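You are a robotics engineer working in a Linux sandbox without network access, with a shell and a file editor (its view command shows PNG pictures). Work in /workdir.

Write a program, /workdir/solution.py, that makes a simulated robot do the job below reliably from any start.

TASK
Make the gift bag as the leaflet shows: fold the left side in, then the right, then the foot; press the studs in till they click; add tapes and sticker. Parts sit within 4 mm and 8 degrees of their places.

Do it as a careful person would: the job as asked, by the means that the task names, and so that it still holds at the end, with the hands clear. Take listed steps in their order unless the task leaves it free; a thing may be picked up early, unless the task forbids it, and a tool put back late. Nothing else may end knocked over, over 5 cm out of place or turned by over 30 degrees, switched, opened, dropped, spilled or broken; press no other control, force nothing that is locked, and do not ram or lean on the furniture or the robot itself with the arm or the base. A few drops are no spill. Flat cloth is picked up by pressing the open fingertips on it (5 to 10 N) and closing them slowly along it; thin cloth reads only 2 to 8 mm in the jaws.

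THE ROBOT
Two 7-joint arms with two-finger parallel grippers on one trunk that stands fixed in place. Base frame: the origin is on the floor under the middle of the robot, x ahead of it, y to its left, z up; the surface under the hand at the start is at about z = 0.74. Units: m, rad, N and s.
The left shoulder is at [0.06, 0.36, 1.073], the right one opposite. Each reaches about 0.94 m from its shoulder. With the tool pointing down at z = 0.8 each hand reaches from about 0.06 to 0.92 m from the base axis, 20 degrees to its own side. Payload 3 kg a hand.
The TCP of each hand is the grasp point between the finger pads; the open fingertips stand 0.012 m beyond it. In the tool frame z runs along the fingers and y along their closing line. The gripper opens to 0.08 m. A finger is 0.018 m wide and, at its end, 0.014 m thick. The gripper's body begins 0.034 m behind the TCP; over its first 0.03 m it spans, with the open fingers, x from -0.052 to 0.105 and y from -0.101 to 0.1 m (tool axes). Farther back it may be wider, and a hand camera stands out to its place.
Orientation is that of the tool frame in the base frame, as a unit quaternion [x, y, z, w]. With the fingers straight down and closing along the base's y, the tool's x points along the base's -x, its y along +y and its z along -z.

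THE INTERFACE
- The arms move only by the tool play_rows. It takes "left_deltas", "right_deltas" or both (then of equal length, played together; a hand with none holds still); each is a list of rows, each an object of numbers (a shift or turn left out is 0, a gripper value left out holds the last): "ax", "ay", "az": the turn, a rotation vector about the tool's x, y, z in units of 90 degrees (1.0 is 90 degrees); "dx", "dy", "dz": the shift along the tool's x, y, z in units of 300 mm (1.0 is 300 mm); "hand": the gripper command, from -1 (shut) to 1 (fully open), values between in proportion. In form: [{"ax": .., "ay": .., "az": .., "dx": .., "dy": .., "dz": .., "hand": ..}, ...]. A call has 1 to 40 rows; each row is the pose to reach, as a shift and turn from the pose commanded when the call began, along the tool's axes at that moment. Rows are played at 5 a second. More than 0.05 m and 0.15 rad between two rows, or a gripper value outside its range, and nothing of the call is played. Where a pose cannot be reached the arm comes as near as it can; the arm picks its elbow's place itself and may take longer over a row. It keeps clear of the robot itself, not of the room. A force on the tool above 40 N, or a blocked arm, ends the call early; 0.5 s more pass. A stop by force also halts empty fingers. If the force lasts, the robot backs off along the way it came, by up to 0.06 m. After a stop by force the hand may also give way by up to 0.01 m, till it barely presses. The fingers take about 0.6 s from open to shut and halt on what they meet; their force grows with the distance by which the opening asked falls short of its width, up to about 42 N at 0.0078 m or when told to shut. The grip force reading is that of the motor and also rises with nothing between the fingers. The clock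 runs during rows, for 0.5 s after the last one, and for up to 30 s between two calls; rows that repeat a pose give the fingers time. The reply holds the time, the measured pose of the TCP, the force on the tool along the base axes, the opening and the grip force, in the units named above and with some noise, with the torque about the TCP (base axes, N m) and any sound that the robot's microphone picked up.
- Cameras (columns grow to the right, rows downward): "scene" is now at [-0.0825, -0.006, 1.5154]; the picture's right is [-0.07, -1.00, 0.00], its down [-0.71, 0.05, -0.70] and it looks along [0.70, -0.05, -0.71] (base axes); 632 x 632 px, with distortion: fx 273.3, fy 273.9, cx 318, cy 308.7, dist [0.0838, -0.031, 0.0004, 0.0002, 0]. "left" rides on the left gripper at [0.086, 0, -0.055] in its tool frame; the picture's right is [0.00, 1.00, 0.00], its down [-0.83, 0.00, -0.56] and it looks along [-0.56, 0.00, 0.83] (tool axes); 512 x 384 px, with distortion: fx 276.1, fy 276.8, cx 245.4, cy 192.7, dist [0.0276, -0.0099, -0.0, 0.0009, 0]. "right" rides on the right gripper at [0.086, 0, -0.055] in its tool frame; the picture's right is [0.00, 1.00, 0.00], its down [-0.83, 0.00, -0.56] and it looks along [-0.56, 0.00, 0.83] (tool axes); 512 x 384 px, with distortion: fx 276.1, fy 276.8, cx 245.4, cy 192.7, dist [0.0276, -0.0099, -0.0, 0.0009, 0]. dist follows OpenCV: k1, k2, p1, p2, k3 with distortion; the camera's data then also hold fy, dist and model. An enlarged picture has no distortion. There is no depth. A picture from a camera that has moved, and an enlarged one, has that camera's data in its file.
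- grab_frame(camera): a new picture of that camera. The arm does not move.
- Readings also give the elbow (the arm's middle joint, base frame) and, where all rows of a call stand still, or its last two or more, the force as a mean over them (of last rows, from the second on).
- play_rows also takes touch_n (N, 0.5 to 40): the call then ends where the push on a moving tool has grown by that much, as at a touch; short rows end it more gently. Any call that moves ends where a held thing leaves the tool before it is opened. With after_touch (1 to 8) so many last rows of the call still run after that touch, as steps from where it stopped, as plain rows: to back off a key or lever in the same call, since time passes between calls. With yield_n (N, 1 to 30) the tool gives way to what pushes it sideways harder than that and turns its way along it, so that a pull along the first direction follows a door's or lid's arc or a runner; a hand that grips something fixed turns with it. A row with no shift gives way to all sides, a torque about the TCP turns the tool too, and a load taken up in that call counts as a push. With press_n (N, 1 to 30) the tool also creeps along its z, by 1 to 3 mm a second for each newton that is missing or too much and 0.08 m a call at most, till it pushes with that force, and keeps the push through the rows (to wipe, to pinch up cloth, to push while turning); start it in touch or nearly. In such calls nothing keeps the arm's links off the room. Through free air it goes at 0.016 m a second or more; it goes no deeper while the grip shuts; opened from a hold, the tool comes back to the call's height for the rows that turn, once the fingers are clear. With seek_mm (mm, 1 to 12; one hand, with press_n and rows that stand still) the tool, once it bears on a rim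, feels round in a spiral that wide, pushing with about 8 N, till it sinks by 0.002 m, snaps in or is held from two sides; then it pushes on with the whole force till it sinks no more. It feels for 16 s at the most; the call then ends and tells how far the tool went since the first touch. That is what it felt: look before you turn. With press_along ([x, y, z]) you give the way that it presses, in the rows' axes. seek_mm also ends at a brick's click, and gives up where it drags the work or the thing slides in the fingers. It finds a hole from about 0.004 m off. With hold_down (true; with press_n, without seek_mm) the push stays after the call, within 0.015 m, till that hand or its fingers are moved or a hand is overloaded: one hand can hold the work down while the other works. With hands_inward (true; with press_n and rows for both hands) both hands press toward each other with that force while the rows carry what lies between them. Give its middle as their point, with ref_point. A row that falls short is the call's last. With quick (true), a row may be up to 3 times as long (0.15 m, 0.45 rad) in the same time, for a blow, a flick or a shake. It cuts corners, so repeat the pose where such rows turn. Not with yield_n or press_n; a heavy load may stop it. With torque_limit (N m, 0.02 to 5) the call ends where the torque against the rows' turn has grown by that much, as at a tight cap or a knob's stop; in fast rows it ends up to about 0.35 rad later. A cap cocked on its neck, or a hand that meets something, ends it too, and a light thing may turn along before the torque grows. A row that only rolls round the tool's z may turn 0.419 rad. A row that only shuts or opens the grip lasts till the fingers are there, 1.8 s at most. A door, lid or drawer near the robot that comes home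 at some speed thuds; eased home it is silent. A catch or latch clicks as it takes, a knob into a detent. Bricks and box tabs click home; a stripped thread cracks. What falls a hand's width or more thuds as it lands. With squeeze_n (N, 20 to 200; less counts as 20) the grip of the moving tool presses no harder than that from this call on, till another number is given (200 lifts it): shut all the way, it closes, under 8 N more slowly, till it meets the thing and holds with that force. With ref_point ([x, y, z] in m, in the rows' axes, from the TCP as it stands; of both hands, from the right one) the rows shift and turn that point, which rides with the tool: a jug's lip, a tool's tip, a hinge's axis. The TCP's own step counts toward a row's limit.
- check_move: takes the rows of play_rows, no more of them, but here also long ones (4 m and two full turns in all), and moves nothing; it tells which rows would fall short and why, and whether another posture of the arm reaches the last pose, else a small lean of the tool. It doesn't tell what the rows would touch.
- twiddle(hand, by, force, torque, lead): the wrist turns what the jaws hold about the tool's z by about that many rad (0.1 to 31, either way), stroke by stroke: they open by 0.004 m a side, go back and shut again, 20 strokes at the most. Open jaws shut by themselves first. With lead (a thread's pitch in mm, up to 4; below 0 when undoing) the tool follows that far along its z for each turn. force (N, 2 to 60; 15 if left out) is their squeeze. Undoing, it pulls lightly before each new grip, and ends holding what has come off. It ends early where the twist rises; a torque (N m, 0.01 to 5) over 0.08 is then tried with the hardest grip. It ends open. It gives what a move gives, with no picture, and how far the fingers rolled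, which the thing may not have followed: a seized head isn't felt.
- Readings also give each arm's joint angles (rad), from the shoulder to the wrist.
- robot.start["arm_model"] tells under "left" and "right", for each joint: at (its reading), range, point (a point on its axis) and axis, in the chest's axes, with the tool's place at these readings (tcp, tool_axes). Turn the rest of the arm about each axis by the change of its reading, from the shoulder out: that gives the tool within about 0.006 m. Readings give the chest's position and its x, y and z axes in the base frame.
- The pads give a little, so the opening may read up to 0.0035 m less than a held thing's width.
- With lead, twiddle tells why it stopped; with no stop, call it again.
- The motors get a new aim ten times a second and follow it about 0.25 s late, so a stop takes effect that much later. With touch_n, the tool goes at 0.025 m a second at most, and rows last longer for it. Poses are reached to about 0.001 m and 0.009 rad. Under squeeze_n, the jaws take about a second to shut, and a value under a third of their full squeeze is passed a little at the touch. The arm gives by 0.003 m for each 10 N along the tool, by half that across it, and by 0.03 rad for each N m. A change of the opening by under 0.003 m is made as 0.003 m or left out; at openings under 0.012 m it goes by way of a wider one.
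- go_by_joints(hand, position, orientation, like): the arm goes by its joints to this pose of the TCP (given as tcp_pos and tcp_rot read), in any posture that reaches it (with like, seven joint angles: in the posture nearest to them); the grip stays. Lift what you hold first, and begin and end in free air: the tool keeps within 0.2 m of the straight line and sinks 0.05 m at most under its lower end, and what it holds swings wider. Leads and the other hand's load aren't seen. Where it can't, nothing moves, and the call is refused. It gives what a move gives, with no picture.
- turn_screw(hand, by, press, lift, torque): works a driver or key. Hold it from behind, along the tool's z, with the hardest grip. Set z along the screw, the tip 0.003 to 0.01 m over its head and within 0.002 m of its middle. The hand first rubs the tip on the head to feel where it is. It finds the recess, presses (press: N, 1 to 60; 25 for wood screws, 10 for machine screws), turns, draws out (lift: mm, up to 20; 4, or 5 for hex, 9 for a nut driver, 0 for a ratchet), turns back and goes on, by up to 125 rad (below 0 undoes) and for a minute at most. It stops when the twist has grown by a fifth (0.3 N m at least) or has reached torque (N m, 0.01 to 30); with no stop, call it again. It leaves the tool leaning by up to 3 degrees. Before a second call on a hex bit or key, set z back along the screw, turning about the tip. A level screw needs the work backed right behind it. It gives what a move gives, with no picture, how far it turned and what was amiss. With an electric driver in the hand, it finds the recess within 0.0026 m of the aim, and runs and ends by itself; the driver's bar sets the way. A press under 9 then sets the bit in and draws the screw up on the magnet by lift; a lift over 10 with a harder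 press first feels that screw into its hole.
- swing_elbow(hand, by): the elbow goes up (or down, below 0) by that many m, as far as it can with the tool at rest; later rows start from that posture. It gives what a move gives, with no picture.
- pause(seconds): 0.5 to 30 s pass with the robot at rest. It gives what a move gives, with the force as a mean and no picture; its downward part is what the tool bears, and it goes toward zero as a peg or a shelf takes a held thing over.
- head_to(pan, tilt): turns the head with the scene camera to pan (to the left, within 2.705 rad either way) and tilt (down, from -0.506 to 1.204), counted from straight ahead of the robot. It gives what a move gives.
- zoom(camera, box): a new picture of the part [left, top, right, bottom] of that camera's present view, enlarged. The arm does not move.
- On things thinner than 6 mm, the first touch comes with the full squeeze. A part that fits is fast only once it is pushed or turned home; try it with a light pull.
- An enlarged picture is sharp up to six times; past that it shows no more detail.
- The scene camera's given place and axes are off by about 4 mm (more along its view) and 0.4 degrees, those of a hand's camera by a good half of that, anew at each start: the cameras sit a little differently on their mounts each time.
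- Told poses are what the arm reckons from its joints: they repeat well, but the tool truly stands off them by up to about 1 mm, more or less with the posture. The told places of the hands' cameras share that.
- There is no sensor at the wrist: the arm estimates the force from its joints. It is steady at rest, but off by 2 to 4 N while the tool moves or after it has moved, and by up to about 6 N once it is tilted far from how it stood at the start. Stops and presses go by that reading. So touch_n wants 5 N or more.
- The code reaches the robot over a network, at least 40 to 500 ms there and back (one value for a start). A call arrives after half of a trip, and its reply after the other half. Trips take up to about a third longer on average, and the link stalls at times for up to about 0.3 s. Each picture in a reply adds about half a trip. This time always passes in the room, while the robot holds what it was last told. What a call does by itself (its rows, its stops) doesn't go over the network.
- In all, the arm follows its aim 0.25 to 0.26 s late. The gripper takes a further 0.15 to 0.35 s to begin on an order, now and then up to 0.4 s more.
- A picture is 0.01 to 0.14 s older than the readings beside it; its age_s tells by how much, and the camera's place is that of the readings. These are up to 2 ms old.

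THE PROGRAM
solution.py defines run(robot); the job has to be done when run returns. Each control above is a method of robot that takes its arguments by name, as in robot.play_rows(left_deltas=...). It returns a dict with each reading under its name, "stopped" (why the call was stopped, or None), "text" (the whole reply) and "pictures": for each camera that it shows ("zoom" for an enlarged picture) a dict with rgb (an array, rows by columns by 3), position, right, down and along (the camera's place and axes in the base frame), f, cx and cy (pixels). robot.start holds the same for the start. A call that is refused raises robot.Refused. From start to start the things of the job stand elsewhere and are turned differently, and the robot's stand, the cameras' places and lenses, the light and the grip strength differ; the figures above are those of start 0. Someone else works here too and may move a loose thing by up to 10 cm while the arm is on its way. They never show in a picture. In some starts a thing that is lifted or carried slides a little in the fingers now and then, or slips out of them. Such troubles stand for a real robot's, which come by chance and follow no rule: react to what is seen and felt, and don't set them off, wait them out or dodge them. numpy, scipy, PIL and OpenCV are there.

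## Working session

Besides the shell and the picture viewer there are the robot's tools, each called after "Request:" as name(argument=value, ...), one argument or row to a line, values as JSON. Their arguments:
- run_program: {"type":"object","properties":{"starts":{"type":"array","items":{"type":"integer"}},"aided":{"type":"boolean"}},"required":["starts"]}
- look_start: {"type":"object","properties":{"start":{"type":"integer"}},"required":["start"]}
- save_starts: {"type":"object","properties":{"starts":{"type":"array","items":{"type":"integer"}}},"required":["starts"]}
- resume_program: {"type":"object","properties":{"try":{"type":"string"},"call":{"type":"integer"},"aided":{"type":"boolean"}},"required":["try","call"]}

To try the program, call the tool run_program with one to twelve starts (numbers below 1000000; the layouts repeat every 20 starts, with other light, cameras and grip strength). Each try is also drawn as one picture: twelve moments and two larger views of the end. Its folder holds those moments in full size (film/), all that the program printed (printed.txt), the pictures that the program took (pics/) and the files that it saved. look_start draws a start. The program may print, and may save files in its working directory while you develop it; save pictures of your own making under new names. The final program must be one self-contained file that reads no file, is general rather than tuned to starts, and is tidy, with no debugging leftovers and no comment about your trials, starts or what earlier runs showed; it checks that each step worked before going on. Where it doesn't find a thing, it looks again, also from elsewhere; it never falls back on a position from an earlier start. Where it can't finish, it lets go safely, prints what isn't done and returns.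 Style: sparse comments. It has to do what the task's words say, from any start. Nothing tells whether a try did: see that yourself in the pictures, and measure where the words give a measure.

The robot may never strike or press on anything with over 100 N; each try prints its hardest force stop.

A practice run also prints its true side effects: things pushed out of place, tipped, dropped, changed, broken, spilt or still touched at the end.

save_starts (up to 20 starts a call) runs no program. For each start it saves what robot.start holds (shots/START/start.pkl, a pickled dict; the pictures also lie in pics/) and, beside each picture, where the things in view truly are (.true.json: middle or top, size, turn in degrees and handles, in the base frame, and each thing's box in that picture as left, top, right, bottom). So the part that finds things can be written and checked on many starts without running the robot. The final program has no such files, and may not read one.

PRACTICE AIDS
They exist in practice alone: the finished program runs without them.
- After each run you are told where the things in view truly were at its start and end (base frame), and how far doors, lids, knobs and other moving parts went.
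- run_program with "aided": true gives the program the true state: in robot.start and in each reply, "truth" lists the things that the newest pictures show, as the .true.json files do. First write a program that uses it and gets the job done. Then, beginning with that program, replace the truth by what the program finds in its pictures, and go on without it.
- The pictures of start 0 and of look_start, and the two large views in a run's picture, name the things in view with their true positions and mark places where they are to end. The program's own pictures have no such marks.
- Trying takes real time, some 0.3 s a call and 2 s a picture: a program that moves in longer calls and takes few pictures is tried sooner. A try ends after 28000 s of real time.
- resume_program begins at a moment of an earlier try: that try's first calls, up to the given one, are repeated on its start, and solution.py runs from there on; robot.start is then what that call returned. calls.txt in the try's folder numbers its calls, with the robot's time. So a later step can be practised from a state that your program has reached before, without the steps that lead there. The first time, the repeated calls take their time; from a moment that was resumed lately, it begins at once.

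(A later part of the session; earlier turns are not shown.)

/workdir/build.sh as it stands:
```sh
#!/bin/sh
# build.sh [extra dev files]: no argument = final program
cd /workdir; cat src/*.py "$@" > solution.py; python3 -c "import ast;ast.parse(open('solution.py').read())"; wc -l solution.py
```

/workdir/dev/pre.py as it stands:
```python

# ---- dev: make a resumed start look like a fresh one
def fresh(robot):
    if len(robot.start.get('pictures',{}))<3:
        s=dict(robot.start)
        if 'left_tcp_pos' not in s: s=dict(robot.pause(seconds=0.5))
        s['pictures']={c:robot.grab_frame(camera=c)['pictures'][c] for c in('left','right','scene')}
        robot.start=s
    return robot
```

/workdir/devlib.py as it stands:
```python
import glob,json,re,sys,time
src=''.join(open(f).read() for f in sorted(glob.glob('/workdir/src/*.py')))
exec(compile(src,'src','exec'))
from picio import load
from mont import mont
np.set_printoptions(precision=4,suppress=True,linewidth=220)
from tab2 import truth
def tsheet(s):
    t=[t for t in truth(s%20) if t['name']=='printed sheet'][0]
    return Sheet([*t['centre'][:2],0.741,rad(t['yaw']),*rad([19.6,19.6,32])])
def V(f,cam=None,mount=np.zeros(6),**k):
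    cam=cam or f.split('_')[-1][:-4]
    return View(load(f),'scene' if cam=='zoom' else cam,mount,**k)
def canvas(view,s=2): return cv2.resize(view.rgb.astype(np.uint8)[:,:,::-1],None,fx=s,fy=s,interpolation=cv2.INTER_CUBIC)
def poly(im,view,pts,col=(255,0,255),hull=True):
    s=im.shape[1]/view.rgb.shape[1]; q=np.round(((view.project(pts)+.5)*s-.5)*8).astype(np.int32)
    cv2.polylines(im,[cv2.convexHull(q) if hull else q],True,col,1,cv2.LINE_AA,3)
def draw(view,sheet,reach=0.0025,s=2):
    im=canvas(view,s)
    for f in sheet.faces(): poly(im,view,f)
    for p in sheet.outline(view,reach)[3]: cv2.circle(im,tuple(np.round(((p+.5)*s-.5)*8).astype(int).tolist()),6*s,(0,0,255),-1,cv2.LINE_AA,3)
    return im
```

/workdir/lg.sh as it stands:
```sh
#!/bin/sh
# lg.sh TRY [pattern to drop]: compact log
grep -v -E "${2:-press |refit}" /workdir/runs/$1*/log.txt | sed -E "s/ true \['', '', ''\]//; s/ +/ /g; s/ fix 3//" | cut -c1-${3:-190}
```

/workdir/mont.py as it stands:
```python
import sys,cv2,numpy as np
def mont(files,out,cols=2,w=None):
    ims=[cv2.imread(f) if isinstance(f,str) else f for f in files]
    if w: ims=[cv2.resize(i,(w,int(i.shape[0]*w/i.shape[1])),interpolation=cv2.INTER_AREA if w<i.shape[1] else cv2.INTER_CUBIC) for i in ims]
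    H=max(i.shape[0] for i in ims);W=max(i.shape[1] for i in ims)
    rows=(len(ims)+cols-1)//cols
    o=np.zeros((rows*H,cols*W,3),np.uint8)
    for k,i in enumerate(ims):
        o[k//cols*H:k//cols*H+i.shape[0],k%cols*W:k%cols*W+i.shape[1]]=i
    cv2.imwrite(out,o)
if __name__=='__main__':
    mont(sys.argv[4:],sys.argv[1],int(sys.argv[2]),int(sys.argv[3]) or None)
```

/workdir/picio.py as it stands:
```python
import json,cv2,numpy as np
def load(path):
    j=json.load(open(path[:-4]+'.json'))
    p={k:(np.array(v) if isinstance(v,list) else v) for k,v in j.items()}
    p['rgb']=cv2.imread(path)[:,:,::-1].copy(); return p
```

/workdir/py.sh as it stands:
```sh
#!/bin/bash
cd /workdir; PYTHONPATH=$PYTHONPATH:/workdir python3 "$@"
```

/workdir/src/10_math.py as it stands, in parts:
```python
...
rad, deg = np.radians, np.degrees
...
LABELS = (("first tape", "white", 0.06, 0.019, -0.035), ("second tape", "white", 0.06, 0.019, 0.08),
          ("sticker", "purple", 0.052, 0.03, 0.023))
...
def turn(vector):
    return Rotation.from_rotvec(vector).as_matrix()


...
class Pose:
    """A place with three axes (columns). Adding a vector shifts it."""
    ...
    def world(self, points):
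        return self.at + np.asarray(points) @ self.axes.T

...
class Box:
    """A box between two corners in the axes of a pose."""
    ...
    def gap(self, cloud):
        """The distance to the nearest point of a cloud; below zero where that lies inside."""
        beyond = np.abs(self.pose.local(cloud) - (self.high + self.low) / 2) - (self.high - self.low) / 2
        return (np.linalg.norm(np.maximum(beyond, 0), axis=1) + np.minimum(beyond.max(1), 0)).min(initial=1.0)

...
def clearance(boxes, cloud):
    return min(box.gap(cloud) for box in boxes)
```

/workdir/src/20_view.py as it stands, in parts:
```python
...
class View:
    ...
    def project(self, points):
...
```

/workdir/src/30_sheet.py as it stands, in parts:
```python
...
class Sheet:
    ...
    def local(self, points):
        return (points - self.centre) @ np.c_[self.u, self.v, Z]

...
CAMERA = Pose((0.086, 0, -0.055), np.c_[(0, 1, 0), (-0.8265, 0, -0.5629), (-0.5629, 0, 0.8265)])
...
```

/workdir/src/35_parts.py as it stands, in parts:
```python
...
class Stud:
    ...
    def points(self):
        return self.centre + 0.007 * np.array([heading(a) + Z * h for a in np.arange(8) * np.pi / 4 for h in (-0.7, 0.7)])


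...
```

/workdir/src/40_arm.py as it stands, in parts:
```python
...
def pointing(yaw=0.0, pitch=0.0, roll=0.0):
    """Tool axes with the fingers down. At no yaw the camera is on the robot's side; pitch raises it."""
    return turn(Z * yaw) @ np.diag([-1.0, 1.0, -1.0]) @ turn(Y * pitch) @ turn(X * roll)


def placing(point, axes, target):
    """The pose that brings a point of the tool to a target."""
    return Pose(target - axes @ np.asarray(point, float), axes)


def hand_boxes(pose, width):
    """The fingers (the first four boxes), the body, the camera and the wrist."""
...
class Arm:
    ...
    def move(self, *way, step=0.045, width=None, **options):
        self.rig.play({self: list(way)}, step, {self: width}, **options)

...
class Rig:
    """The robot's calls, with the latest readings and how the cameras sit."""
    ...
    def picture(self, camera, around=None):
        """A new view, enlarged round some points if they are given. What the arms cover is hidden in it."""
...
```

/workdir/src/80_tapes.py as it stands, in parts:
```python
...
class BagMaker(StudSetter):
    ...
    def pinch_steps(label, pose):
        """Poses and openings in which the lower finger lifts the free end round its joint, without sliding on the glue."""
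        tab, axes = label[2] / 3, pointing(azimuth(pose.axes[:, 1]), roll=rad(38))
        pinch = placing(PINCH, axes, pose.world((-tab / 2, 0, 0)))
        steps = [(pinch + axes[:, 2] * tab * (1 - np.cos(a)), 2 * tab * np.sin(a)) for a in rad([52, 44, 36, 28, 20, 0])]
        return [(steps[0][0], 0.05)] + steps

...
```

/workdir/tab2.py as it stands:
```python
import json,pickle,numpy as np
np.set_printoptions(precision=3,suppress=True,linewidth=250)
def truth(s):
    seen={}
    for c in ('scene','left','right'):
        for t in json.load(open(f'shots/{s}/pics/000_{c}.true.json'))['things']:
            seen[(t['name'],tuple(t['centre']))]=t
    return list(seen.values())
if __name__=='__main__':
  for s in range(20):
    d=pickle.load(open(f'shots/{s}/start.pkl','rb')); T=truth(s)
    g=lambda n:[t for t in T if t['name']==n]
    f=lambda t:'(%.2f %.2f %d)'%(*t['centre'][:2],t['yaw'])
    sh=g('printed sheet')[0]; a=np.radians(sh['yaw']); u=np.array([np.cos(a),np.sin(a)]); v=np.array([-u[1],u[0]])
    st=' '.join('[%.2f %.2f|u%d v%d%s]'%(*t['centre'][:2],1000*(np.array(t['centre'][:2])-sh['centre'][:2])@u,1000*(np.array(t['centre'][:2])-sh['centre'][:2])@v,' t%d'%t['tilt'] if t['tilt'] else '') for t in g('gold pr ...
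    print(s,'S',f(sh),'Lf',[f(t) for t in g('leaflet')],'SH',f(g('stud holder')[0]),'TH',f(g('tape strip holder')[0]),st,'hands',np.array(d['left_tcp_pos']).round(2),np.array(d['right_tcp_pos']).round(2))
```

Request:
resume_program(
  try="037_start46",
  call=212,
  aided=true,
)

```text
start 46: the program ran to its end; ended at 550 s after 131 calls; force stops 1, the hardest at 40 N; side effects: thanks sticker is still touched; picture: runs/046_start46/film.png
truly, at the start (base frame, m): printed sheet middle [0.457, -0.036, 0.74], turned -64.0 degrees; white tape strip middle [0.488, -0.333, 0.785], turned -124.0 degrees; white tape strip middle [0.538, -0.367, 0.785], turned -124.0 degrees; purple sticker middle [0.592, -0.402, 0.786], turned -124.0 degrees; gold press stud middle [0.417, 0.187, 0.747], turned -106.0 degrees; gold press stud middle [0.593, 0.283, 0.747], turned -99.0 degrees; gold press stud middle [0.425, -0.043, 0.748], turned -37.0 degrees; leaflet middle [0.73, -0.039, 0.873], turned -89.0 degrees; printed sheet right flap middle [0.512, -0.147, 0.756], turned to 19.7 degrees (shut 180.0, open 0.0); tape strip holder middle [0.531, -0.386, 0.762], turned -124.0 degrees; stud holder middle [0.468, 0.24, 0.748], turned -90.0 degrees; printed sheet left flap middle [0.404, 0.075, 0.756], turned to 19.7 degrees (shut 180.0, open 0.0); printed sheet foot flap middle [0.342, -0.092, 0.751], turned to 32.0 degrees (shut 180.0, open 0.0)
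truly, at the end (base frame, m): printed sheet middle [0.492, -0.061, 0.74], turned -87.0 degrees; white tape strip middle [0.454, -0.058, 0.744], turned -87.0 degrees; white tape strip middle [0.573, -0.065, 0.744], turned -88.0 degrees; purple sticker middle [0.428, -0.493, 1.084], turned -91.0 degrees; gold press stud middle [0.399, -0.011, 0.749], turned -13.0 degrees; gold press stud middle [0.406, -0.121, 0.749], turned -95.0 degrees; gold press stud middle [0.403, -0.066, 0.749], turned -34.0 degrees; tape strip holder middle [0.531, -0.386, 0.762], turned -124.0 degrees; stud holder middle [0.468, 0.24, 0.748], turned -90.0 degrees
truly, parts that move: printed sheet right flap turns from 180 (shut) to 0 (open) degrees: 19.7 at the start, 19.7 to 180.3 on the way, 179.7 at the end; printed sheet left flap turns from 180 (shut) to 0 (open) degrees: 19.7 at the start, 19.7 to 180.2 on the way, 179.6 at the end; printed sheet foot flap turns from 180 (shut) to 0 (open) degrees: 32 at the start, 32 to 179.6 on the way, 179.6 at the end
taking the sticker: the move stopped (stopped in row 7 (right hand): the force on the tool passed its limit at 40 N (the readings are from after the stop); the commanded pose is now the measured one)
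laying the sticker: the end of the sticker isn't to be seen
laying the sticker: the end of the sticker isn't to be seen
laying the sticker: the end of the sticker isn't to be seen
laying the sticker: the end of the sticker isn't to be seen
laying the sticker: the end of the sticker isn't to be seen
['the first tape lies 5 mm and 0 degrees off', 'the second tape lies 10 mm and 0 degrees off', 'laying the sticker', 'smoothing the sticker']
```

```bash
cd /workdir && ./lg.sh 046_start46 'free_|survey'
```

```text
 215 0 >attempt taking the first tape
 229 357 peel w 0.0002
 229 357 >attempt laying the first tape
 231 360 refit S(0.493 -0.006 -89) err [-0.7 2.4 0.2] 0.2 ang [179. 179. 167.] true ['179.6', '179.7', '179.6']
 234 363 refit S(0.493 -0.006 -89) err [-0.6 2.3 0.2] 0.2 ang [179. 179. 170.] true ['179.6', '179.7', '179.6']
score 0.41259345412254333
 234 363 landing_miss [-3.2 3.7 0. ]
 236 364 refit S(0.493 -0.006 -88) err [-0.9 2.5 0.2] 0.6 ang [179. 179. 175.] true ['179.6', '179.7', '179.6']
score 0.426981657743454
 236 364 landing_miss [ 0.9 -0. 0. ]
 241 372 press right want 8 load 5.3 depth 2.4 sunk 0.3
 244 376 >attempt smoothing the first tape
 246 378 label_error seen [ -4.1 -37.3] 0.0 true [(array([ -5.3, -37.8, 4. ]), 0.0)]
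 249 390 >attempt taking the second tape
 262 415 peel w 0.0002
 262 415 >attempt laying the second tape
 264 418 refit S(0.496 -0.032 -88) err [0.9 2.6 0.3] -0.2 ang [180. 180. 175.] true ['179.6', '179.7', '179.6']
 267 421 refit S(0.497 -0.031 -89) err [1.9 4.5 0.3] -0.5 ang [180. 180. 175.] true ['179.6', '179.7', '179.6']
score 0.4113416075706482
 267 421 landing_miss [ 0.8 -2.1 0. ]
 269 422 refit S(0.497 -0.031 -89) err [1.9 4.3 0.3] -0.5 ang [180. 180. 175.] true ['179.6', '179.7', '179.6']
score 0.38161253929138184
 269 422 landing_miss [0. 0. 0.]
 275 431 press right want 8 load 8.5 depth 3.2 sunk -0.1
 278 436 >attempt smoothing the second tape
 280 438 label_error seen [ 9.6 81.4] 0.0 true [(array([ 9.2, 80.6, 4. ]), -1.0)]
 283 450 >attempt taking the sticker
 ! 289 [] stopped in row 7 (right hand): the force on the tool passed its limit at 40 N (the readings are from after the stop); the commanded pose is now the measured one
 289 462 >recover 
 303 485 peel w 0.0000
 303 485 >attempt laying the sticker
 305 488 refit S(0.491 -0.058 -87) err [-0.8 2.6 0.3] 0.3 ang [180. 180. 176.] true ['179.6', '179.7', '179.6']
 308 491 refit S(0.489 -0.058 -87) err [-2.6 2.6 0.3] 0.5 ang [180. 180. 176.] true ['179.6', '179.7', '179.6']
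score -0.47441965341567993
 308 491 >recover 
 313 501 refit S(0.491 -0.059 -87) err [-0.6 2.5 0.3] 0.5 ang [179. 180. 176.] true ['179.6', '179.7', '179.6']
 316 504 refit S(0.489 -0.058 -87) err [-2.6 2.6 0.3] 0.5 ang [179. 180. 176.] true ['179.6', '179.7', '179.6']
score -0.3822072148323059
 316 504 >recover 
 321 514 refit S(0.491 -0.058 -87) err [-0.8 2.6 0.3] 0.3 ang [180. 180. 176.] true ['179.6', '179.7', '179.6']
 324 518 refit S(0.489 -0.059 -87) err [-2.6 2.5 0.3] 0.5 ang [180. 180. 176.] true ['179.6', '179.7', '179.6']
score -0.45867255330085754
 324 518 >recover 
 329 528 refit S(0.491 -0.058 -87) err [-0.5 2.7 0.4] 0.5 ang [179. 180. 176.] true ['179.6', '179.7', '179.6']
 332 531 refit S(0.489 -0.058 -87) err [-2.9 2.8 0.4] 0.4 ang [179. 180. 176.] true ['179.6', '179.7', '179.6']
score -0.4896325469017029
 332 531 >recover 
 337 542 refit S(0.491 -0.058 -87) err [-0.9 2.9 0.4] 0.3 ang [180. 180. 176.] true ['179.6', '179.7', '179.6']
 340 545 refit S(0.490 -0.059 -86) err [-2.5 2.5 0.4] 0.5 ang [180. 180. 176.] true ['179.6', '179.7', '179.6']
score -0.4892618954181671
 340 545 >recover 
 343 550 >attempt parking
```

```bash
cd /workdir/runs/046_start46; sed -n '283,304p' calls.txt | cut -c1-200 | tr '\n' ';'; ls pics | grep png | tr '\n' ' '; cd pics; python3 /workdir/mont.py /tmp/a.png 4 400 $(ls *right.png | sed -n '4,6p;9,15p')
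```

```text
283 449.8 s play_rows;284 453.2 s play_rows;285 455.1 s go_by_joints;286 455.2 s zoom;287 459.6 s play_rows;288 459.7 s grab_frame;289 462.1 s play_rows;290 464.8 s play_rows;291 464.9 s zoom;292 466.3 s zoom;293 470.0 s play_rows;294 470.1 s grab_frame;295 472.2 s play_rows;296 473.8 s play_rows;297 475.0 s play_rows;298 476.3 s play_rows;299 477.6 s play_rows;300 478.9 s play_rows;301 480.2 s play_rows;302 481.5 s play_rows;303 484.9 s play_rows;304 487.7 s play_rows;250_left.png 251_right.png 252_scene.png 255_zoom.png 257_right.png 269_right.png 272_right.png 274_right.png 285_right.png 291_zoom.png 293_right.png 305_right.png 308_right.png 310_right.png 322_right.png 328_zoom.png 331_right.png 334_zoom.png 335_zoom.png 337_right.png 349_right.png 352_right.png 355_zoom.png 357_right.png 360_right.png 363_zoom.png 366_right.png 369_right.png 372_zoom.png 374_right.png 377_right.png 380_zoom.png 382_right.png 386_right.png 389_zoom.png 
```

View /tmp/a.png

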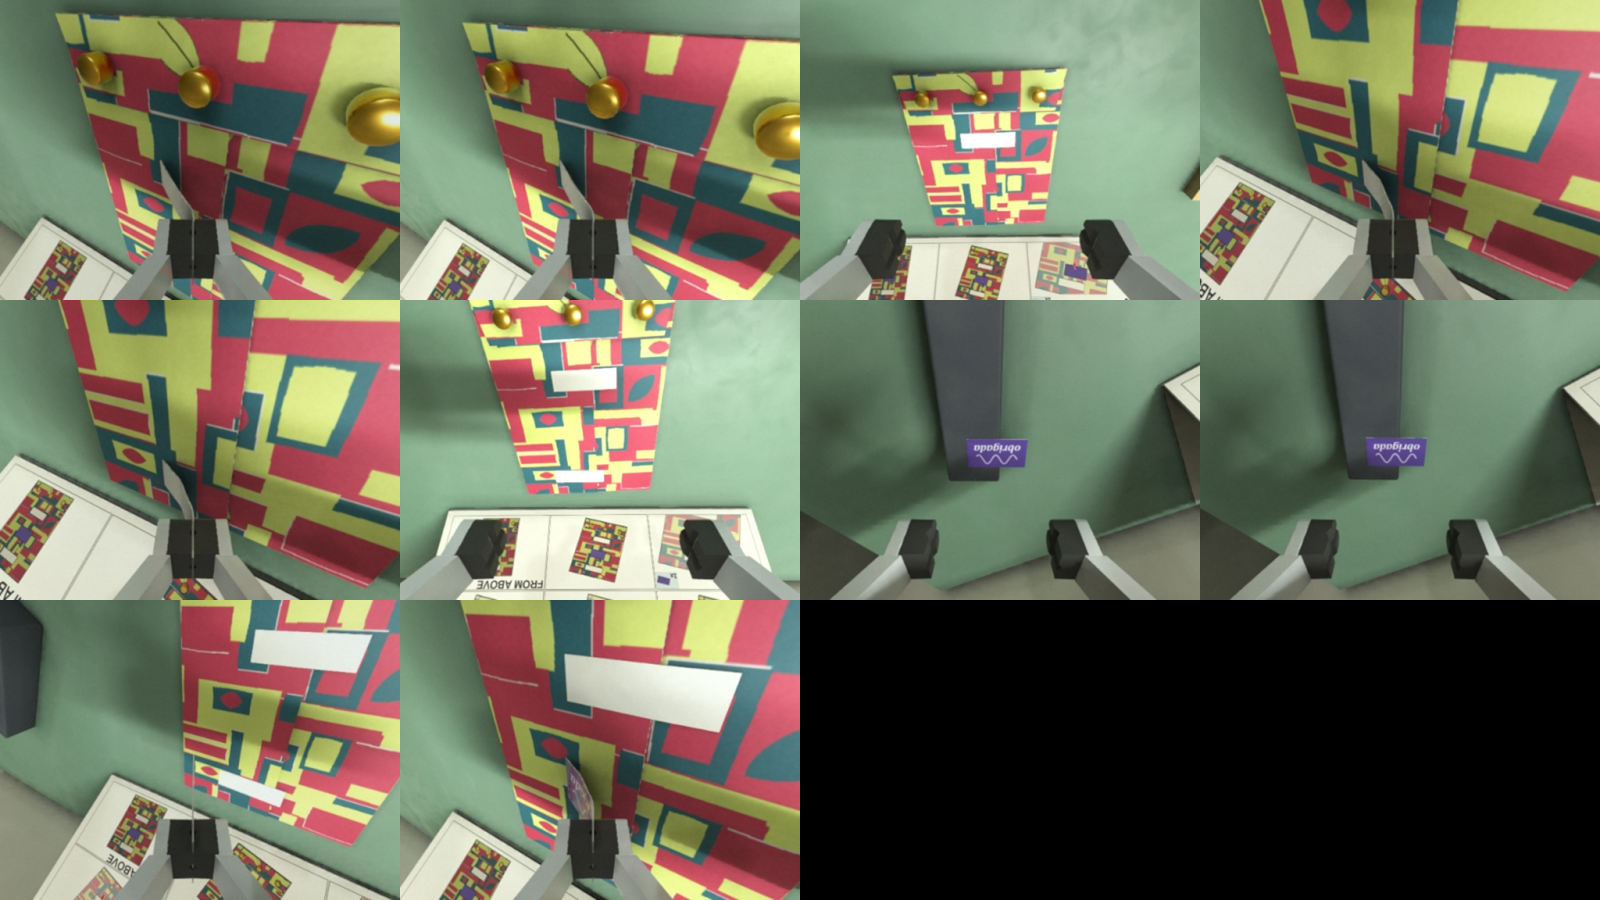

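```bash
cd /workdir && cat > /tmp/x.py <<'EOF'
def run(robot):
    s=robot.start
    print(s['text'][:900])
    robot.grab_frame(camera='right'); robot.zoom(camera='scene',box=[220,120,560,460]); robot.grab_frame(camera='left')
EOF
./build.sh dev/pre.py /tmp/x.py
```

```text
1545 solution.py
```

Request:
resume_program(
  try="046_start46",
  call=289,
  aided=true,
)

```text
start 46: the program ran to its end; ended at 462 s after 3 calls; force stops 1, the hardest at 40 N; side effects: none; picture: runs/047_start46/film.png
truly, at the start (base frame, m): printed sheet middle [0.457, -0.036, 0.74], turned -64.0 degrees; white tape strip middle [0.488, -0.333, 0.785], turned -124.0 degrees; white tape strip middle [0.538, -0.367, 0.785], turned -124.0 degrees; purple sticker middle [0.592, -0.402, 0.786], turned -124.0 degrees; gold press stud middle [0.417, 0.187, 0.747], turned -106.0 degrees; gold press stud middle [0.593, 0.283, 0.747], turned -99.0 degrees; gold press stud middle [0.425, -0.043, 0.748], turned -37.0 degrees; leaflet middle [0.73, -0.039, 0.873], turned -89.0 degrees; printed sheet right flap middle [0.512, -0.147, 0.756], turned to 19.7 degrees (shut 180.0, open 0.0); tape strip holder middle [0.531, -0.386, 0.762], turned -124.0 degrees; stud holder middle [0.468, 0.24, 0.748], turned -90.0 degrees; printed sheet left flap middle [0.404, 0.075, 0.756], turned to 19.7 degrees (shut 180.0, open 0.0); printed sheet foot flap middle [0.342, -0.092, 0.751], turned to 32.0 degrees (shut 180.0, open 0.0)
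truly, at the end (base frame, m): printed sheet middle [0.496, -0.06, 0.74], turned -87.0 degrees; white tape strip middle [0.458, -0.057, 0.744], turned -87.0 degrees; white tape strip middle [0.577, -0.054, 0.744], turned -88.0 degrees; purple sticker middle [0.593, -0.402, 0.786], turned -124.0 degrees; gold press stud middle [0.404, -0.01, 0.749], turned -13.0 degrees; gold press stud middle [0.41, -0.12, 0.749], turned -96.0 degrees; gold press stud middle [0.407, -0.065, 0.749], turned -34.0 degrees; tape strip holder middle [0.531, -0.386, 0.762], turned -124.0 degrees; printed sheet right flap middle [0.499, -0.094, 0.744], turned to 179.7 degrees (shut 180.0, open 0.0); leaflet middle [0.732, -0.039, 0.873], turned -88.0 degrees; printed sheet left flap middle [0.495, -0.026, 0.742], turned to 179.6 degrees (shut 180.0, open 0.0); printed sheet foot flap middle [0.406, -0.065, 0.745], turned to 179.6 degrees (shut 180.0, open 0.0); stud holder middle [0.468, 0.24, 0.748], turned -90.0 degrees
truly, parts that move: printed sheet right flap turns from 180 (shut) to 0 (open) degrees: 19.7 at the start, 19.7 to 180.3 on the way, 179.7 at the end; printed sheet left flap turns from 180 (shut) to 0 (open) degrees: 19.7 at the start, 19.7 to 180.2 on the way, 179.6 at the end; printed sheet foot flap turns from 180 (shut) to 0 (open) degrees: 32 at the start, 32 to 179.6 on the way, 179.6 at the end
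clock: 461.8
left_tcp_pos: [0.42, 0.4804, 1.1001]
left_tcp_rot: [0.002, 1.0, 0.0, 0.0]
left_contact_force: [0.6, 1.1, 2.8]
left_wrist_torque: [0.06, 0.28, -0.06]
left_width: 0.0245
left_finger_force: 0.1
left_joint angles: [0.108, -0.588, -0.38, 2.524, -0.225, 1.182, -0.129]
left_elbow: [-0.048, 0.4027, 1.3781]
right_tcp_pos: [0.6162, -0.3672, 0.8346]
right_tcp_rot: [0.279, 0.902, -0.314, -0.099]
right_contact_force: [1.0, -0.6, 0.7]
right_wrist_torque: [0.26, 0.16, 0.15]
right_width: 0.0496
right_finger_force: 0.1
right_joint angles: [0.41, 0.646, -0.309, 1.824, -0.326, 1.182, 0.916]
right_elbow: [0.302, -0.282, 1.2779]
right joints allow a turn about the tool's z of: [1.92, -4.887]
chest position: [-0.0002, 0.0003, 1.0731]
chest axes: [[1.0, 0.0001, 0.0002], [-0.0001, 1.0, -0.0001], [-0.0002, 0.0001, 1.0]]
head pan, tilt: [-0.002, 0.902]
stops so far: 1, the hardest at 40 N
stopped in
```

```bash
cd /workdir/runs/047_start46/pics; python3 /workdir/mont.py /tmp/a.png 2 640 $(ls *.png | tail -3 | head -2)
```

```text
(no output)
```

View /tmp/a.png

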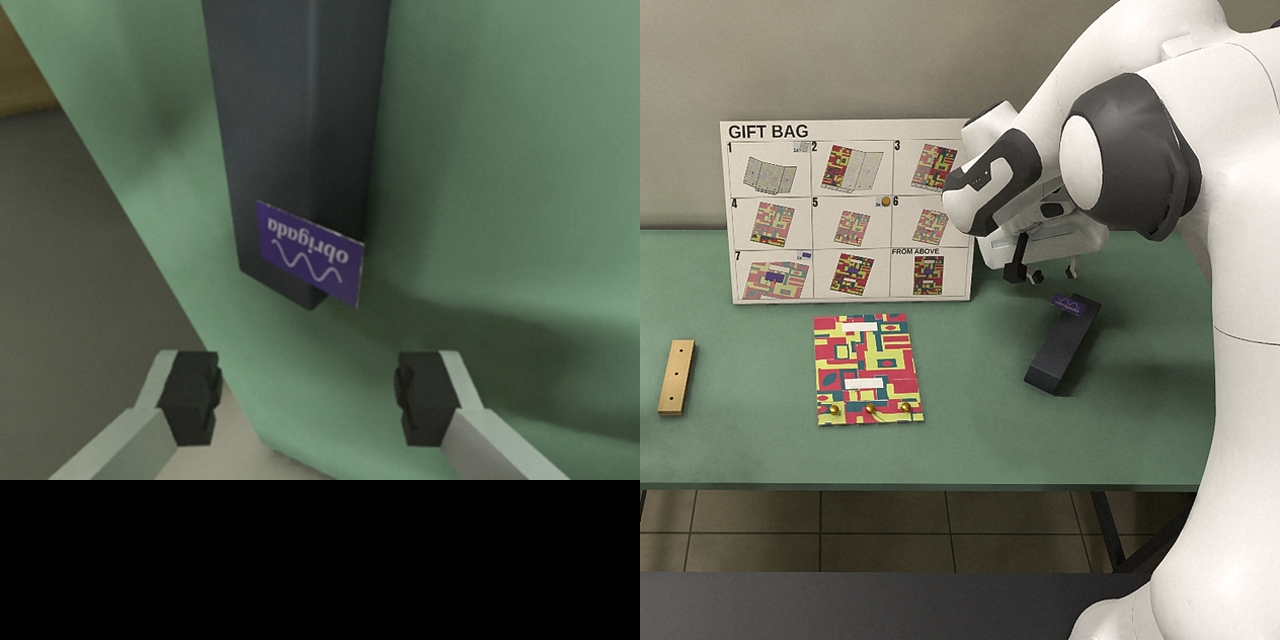

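```bash
cd /workdir && cat > /tmp/t.py <<'EOF'
from devlib import *
def leaf(s):
    t=[t for t in truth(s) if t['name']=='leaflet']
    if not t: return None
    t=t[0]; ax=turn(Z*rad(t['yaw']))@turn(X*rad(-30)); c=np.array(t['centre'])
    return Box(Pose(c-ax[:,2]*0.1525,ax),(-.21,0,0),(.21,0,.305))
def boxes(p):
    return [Box(p,(-0.032,-0.102,-0.085),(0.032,0.102,-0.034)),Box(p,(-0.032,-0.06,-0.11),(0.032,0.06,-0.034)),Box(p,(0.0, -0.035, -0.11), (0.106, 0.035, -0.034)),Box(p,(-0.06, -0.06, -0.26), (0.06, 0.06, -0.11))]
L=leaf(6).points(0.004)
p=Pose([0.6162, -0.3672, 0.8346],Rotation.from_quat([0.279, 0.902, -0.314, -0.099]).as_matrix())
print([round(b.gap(L),3) for b in boxes(p)],[round(b.gap(L),3) for b in hand_boxes(p,.05)[4:]])
for s in range(20):
    l=leaf(s)
    if l is None: print(s,'no leaflet'); continue
    L=l.points(0.005); o=[]
    for t in truth(s):
        if t['name'] in('purple sticker','white tape strip'):
            lab=LABELS[2 if 'purple' in t['name'] else 0]
            pose=Pose(t['centre'],turn(Z*rad(t['yaw']))); st=BagMaker.pinch_steps(lab,pose); q=st[-1][0]
            o.append((t['name'][0],[round(1000*clearance(boxes(x),L)) for x in (st[0][0],q,q+q.axes[:,2]*-0.04,q+Z*0.06)]))
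    print(s,[x for x in o if min(x[1])<60],len(o))
EOF
./py.sh /tmp/t.py
```

```text
[np.float64(0.018), np.float64(0.049), np.float64(0.078), np.float64(0.017)] [np.float64(0.01), np.float64(0.078), np.float64(0.017)]
0 no leaflet
1 [('p', [39, 42, 57, 72])] 3
2 [] 3
3 [] 3
4 [] 3
5 [] 3
6 [('w', [39, 38, 38, 67]), ('p', [16, 16, 16, 45])] 3
7 [('p', [35, 37, 51, 67])] 3
8 no leaflet
9 [('p', [43, 41, 29, 60])] 3
10 [] 3
11 [] 3
12 [] 3
13 [('p', [41, 40, 39, 68])] 3
14 [] 3
15 [] 3
16 [] 3
17 [('w', [52, 50, 45, 73]), ('p', [15, 15, 15, 42])] 3
18 [('p', [39, 41, 55, 71])] 3
19 [] 3
```

```bash
cd /workdir && cat > /tmp/x.py <<'EOF'
def run(robot):
    r=Rig(fresh(robot)); r.mounts={k:np.array(v) for k,v in MM.items()}
    a=r.right
    a.move(Pose((0.55,-0.15,0.95),a.aim.axes),Pose((0.55,-0.12,0.95),pointing(0)))
    l=r.left
    ims=[]
    def shot(cam,around=None):
        v=r.picture(cam,around); im=cv2.resize(v.rgb.astype(np.uint8)[:,:,::-1],None,fx=1.5,fy=1.5)
        for b in hand_boxes(a.pose,a.width):
            q=np.round(v.project(b.points())*1.5).astype(np.int32); cv2.polylines(im,[cv2.convexHull(q)],True,(255,0,255),1,cv2.LINE_AA)
        ims.append(im); cv2.imwrite('g%d.png'%len(ims),im)
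    C=a.pose.world(-0.1*Z)
    l.move(Pose((0.5,0.45,1.1),pointing(1.0,0.3)),placing(CAMERA.world(Z*0.5),pointing(np.pi/2,rad(56)),C))
    box=C+0.2*np.vstack([X,-X,Z,-Z])
    shot('left',box)
    a.move(Pose(a.aim.at,pointing(np.pi/2))); shot('left',box)
    a.move(Pose(a.aim.at,pointing(np.pi/4))); shot('left',box)
EOF
python3 -c "
st=[eval(l) for l in open('/workdir/runs/046_start46/states.txt')][0]; open('/tmp/x.py','a').write('MM=%r\n'%st['mounts'])"
./build.sh dev/pre.py /tmp/x.py
```

```text
1559 solution.py
```

Request:
resume_program(
  try="046_start46",
  call=289,
  aided=true,
)

```text
start 46: the program ran to its end; ended at 475 s after 10 calls; force stops 1, the hardest at 40 N; side effects: none; picture: runs/048_start46/film.png
truly, at the start (base frame, m): printed sheet middle [0.457, -0.036, 0.74], turned -64.0 degrees; white tape strip middle [0.488, -0.333, 0.785], turned -124.0 degrees; white tape strip middle [0.538, -0.367, 0.785], turned -124.0 degrees; purple sticker middle [0.592, -0.402, 0.786], turned -124.0 degrees; gold press stud middle [0.417, 0.187, 0.747], turned -106.0 degrees; gold press stud middle [0.593, 0.283, 0.747], turned -99.0 degrees; gold press stud middle [0.425, -0.043, 0.748], turned -37.0 degrees; leaflet middle [0.73, -0.039, 0.873], turned -89.0 degrees; printed sheet right flap middle [0.512, -0.147, 0.756], turned to 19.7 degrees (shut 180.0, open 0.0); tape strip holder middle [0.531, -0.386, 0.762], turned -124.0 degrees; stud holder middle [0.468, 0.24, 0.748], turned -90.0 degrees; printed sheet left flap middle [0.404, 0.075, 0.756], turned to 19.7 degrees (shut 180.0, open 0.0); printed sheet foot flap middle [0.342, -0.092, 0.751], turned to 32.0 degrees (shut 180.0, open 0.0)
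truly, at the end (base frame, m): printed sheet middle [0.496, -0.06, 0.74], turned -87.0 degrees; white tape strip middle [0.458, -0.057, 0.744], turned -87.0 degrees; white tape strip middle [0.577, -0.054, 0.744], turned -88.0 degrees; purple sticker middle [0.593, -0.402, 0.786], turned -124.0 degrees; gold press stud middle [0.404, -0.01, 0.749], turned -13.0 degrees; gold press stud middle [0.41, -0.12, 0.749], turned -96.0 degrees; gold press stud middle [0.407, -0.065, 0.749], turned -34.0 degrees; printed sheet right flap middle [0.499, -0.094, 0.744], turned to 179.7 degrees (shut 180.0, open 0.0); leaflet middle [0.732, -0.039, 0.873], turned -88.0 degrees; printed sheet left flap middle [0.495, -0.026, 0.742], turned to 179.6 degrees (shut 180.0, open 0.0); printed sheet foot flap middle [0.406, -0.065, 0.745], turned to 179.6 degrees (shut 180.0, open 0.0); tape strip holder middle [0.531, -0.386, 0.762], turned -124.0 degrees; stud holder middle [0.468, 0.24, 0.748], turned -90.0 degrees
truly, parts that move: printed sheet right flap turns from 180 (shut) to 0 (open) degrees: 19.7 at the start, 19.7 to 179.7 on the way, 179.7 at the end; printed sheet left flap turns from 180 (shut) to 0 (open) degrees: 19.7 at the start, 19.7 to 179.6 on the way, 179.6 at the end; printed sheet foot flap turns from 180 (shut) to 0 (open) degrees: 32 at the start, 32 to 179.6 on the way, 179.6 at the end
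```

```bash
cd /workdir/runs/048_start46; python3 /workdir/mont.py /tmp/a.png 2 760 g1.png g2.png
```

```text
(no output)
```

View /tmp/a.png

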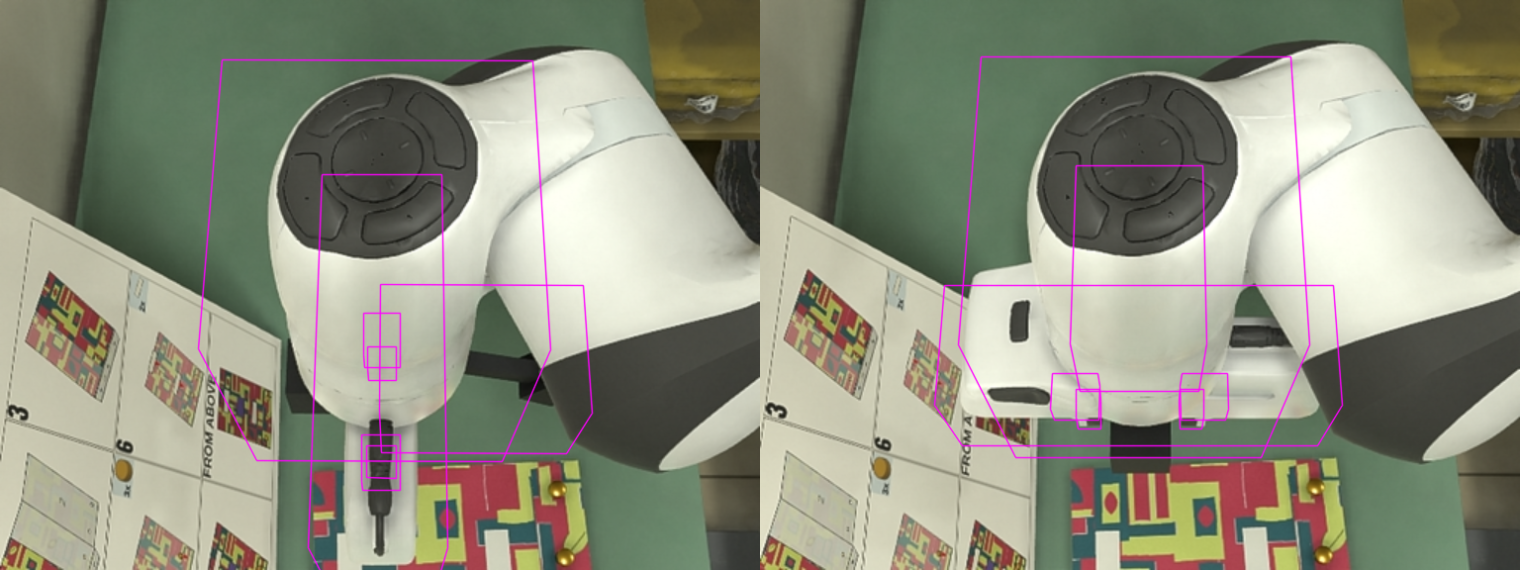

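```bash
cd /workdir && cat >> /tmp/t.py <<'EOF'
L=leaf(6).points(0.01); q=p.local(L); q=q[(np.abs(q[:,0])<0.09)&(np.abs(q[:,1])<0.13)&(q[:,2]>-0.3)]
print(np.round(q[np.argsort(np.abs(q[:,0])+np.maximum(np.abs(q[:,1])-0.06,0)*.3)][:25]*1000).astype(int).tolist())
print([t for t in truth(6) if t['name']=='leaflet'])
EOF
./py.sh /tmp/t.py | tail -2; python3 -c "
import json;st=[eval(l) for l in open('/workdir/runs/046_start46/states.txt')][0]; print(st['fixtures']['leaflet'])"; cd runs/048_start46;  python3 /workdir/mont.py /tmp/a.png 2 700 g3.png pics/$(ls pics | grep left.png | tail -1)
```

```text
[[0, 127, -69], [-2, 128, -91], [-4, 124, -77], [-4, 128, -113], [-6, 125, -99], [-8, 121, -86], [-7, 128, -135], [-8, 125, -121], [-10, 122, -108], [-9, 128, -157], [-12, 118, -94], [-10, 125, -143], [-12, 122, -130], [-11, 129, -178], [-14, 119, -116], [-13, 125, -165], [-16, 115, -102], [-14, 122, -151], [-13, 129, -200], [-16, 119, -138], [-15, 126, -187], [-18, 115, -124], [-17, 122, -173], [-20, 112, -111], [-15, 129, -222]]
[{'name': 'leaflet', 'centre': [0.73, -0.039, 0.873], 'size': [0.42, 0.193, 0.265], 'yaw': -89.0, 'tilt': 0, 'foot_top_z': [0.74, 1.005], 'box': [257, 172, 515, 395]}]
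([0.636, -0.042000000000000016, 0.7402359125302757], [[0.014285228382023285, 0.8659370353481568, 0.49994898045952474], [-0.9998979609190496, 0.01237137067769464, 0.007142614191011642], [0.0, -0.4999999999999999, 0.8660254037844386]], [-0.21, 0.0, 0.0], [0.21, 0.0, 0.305])
```

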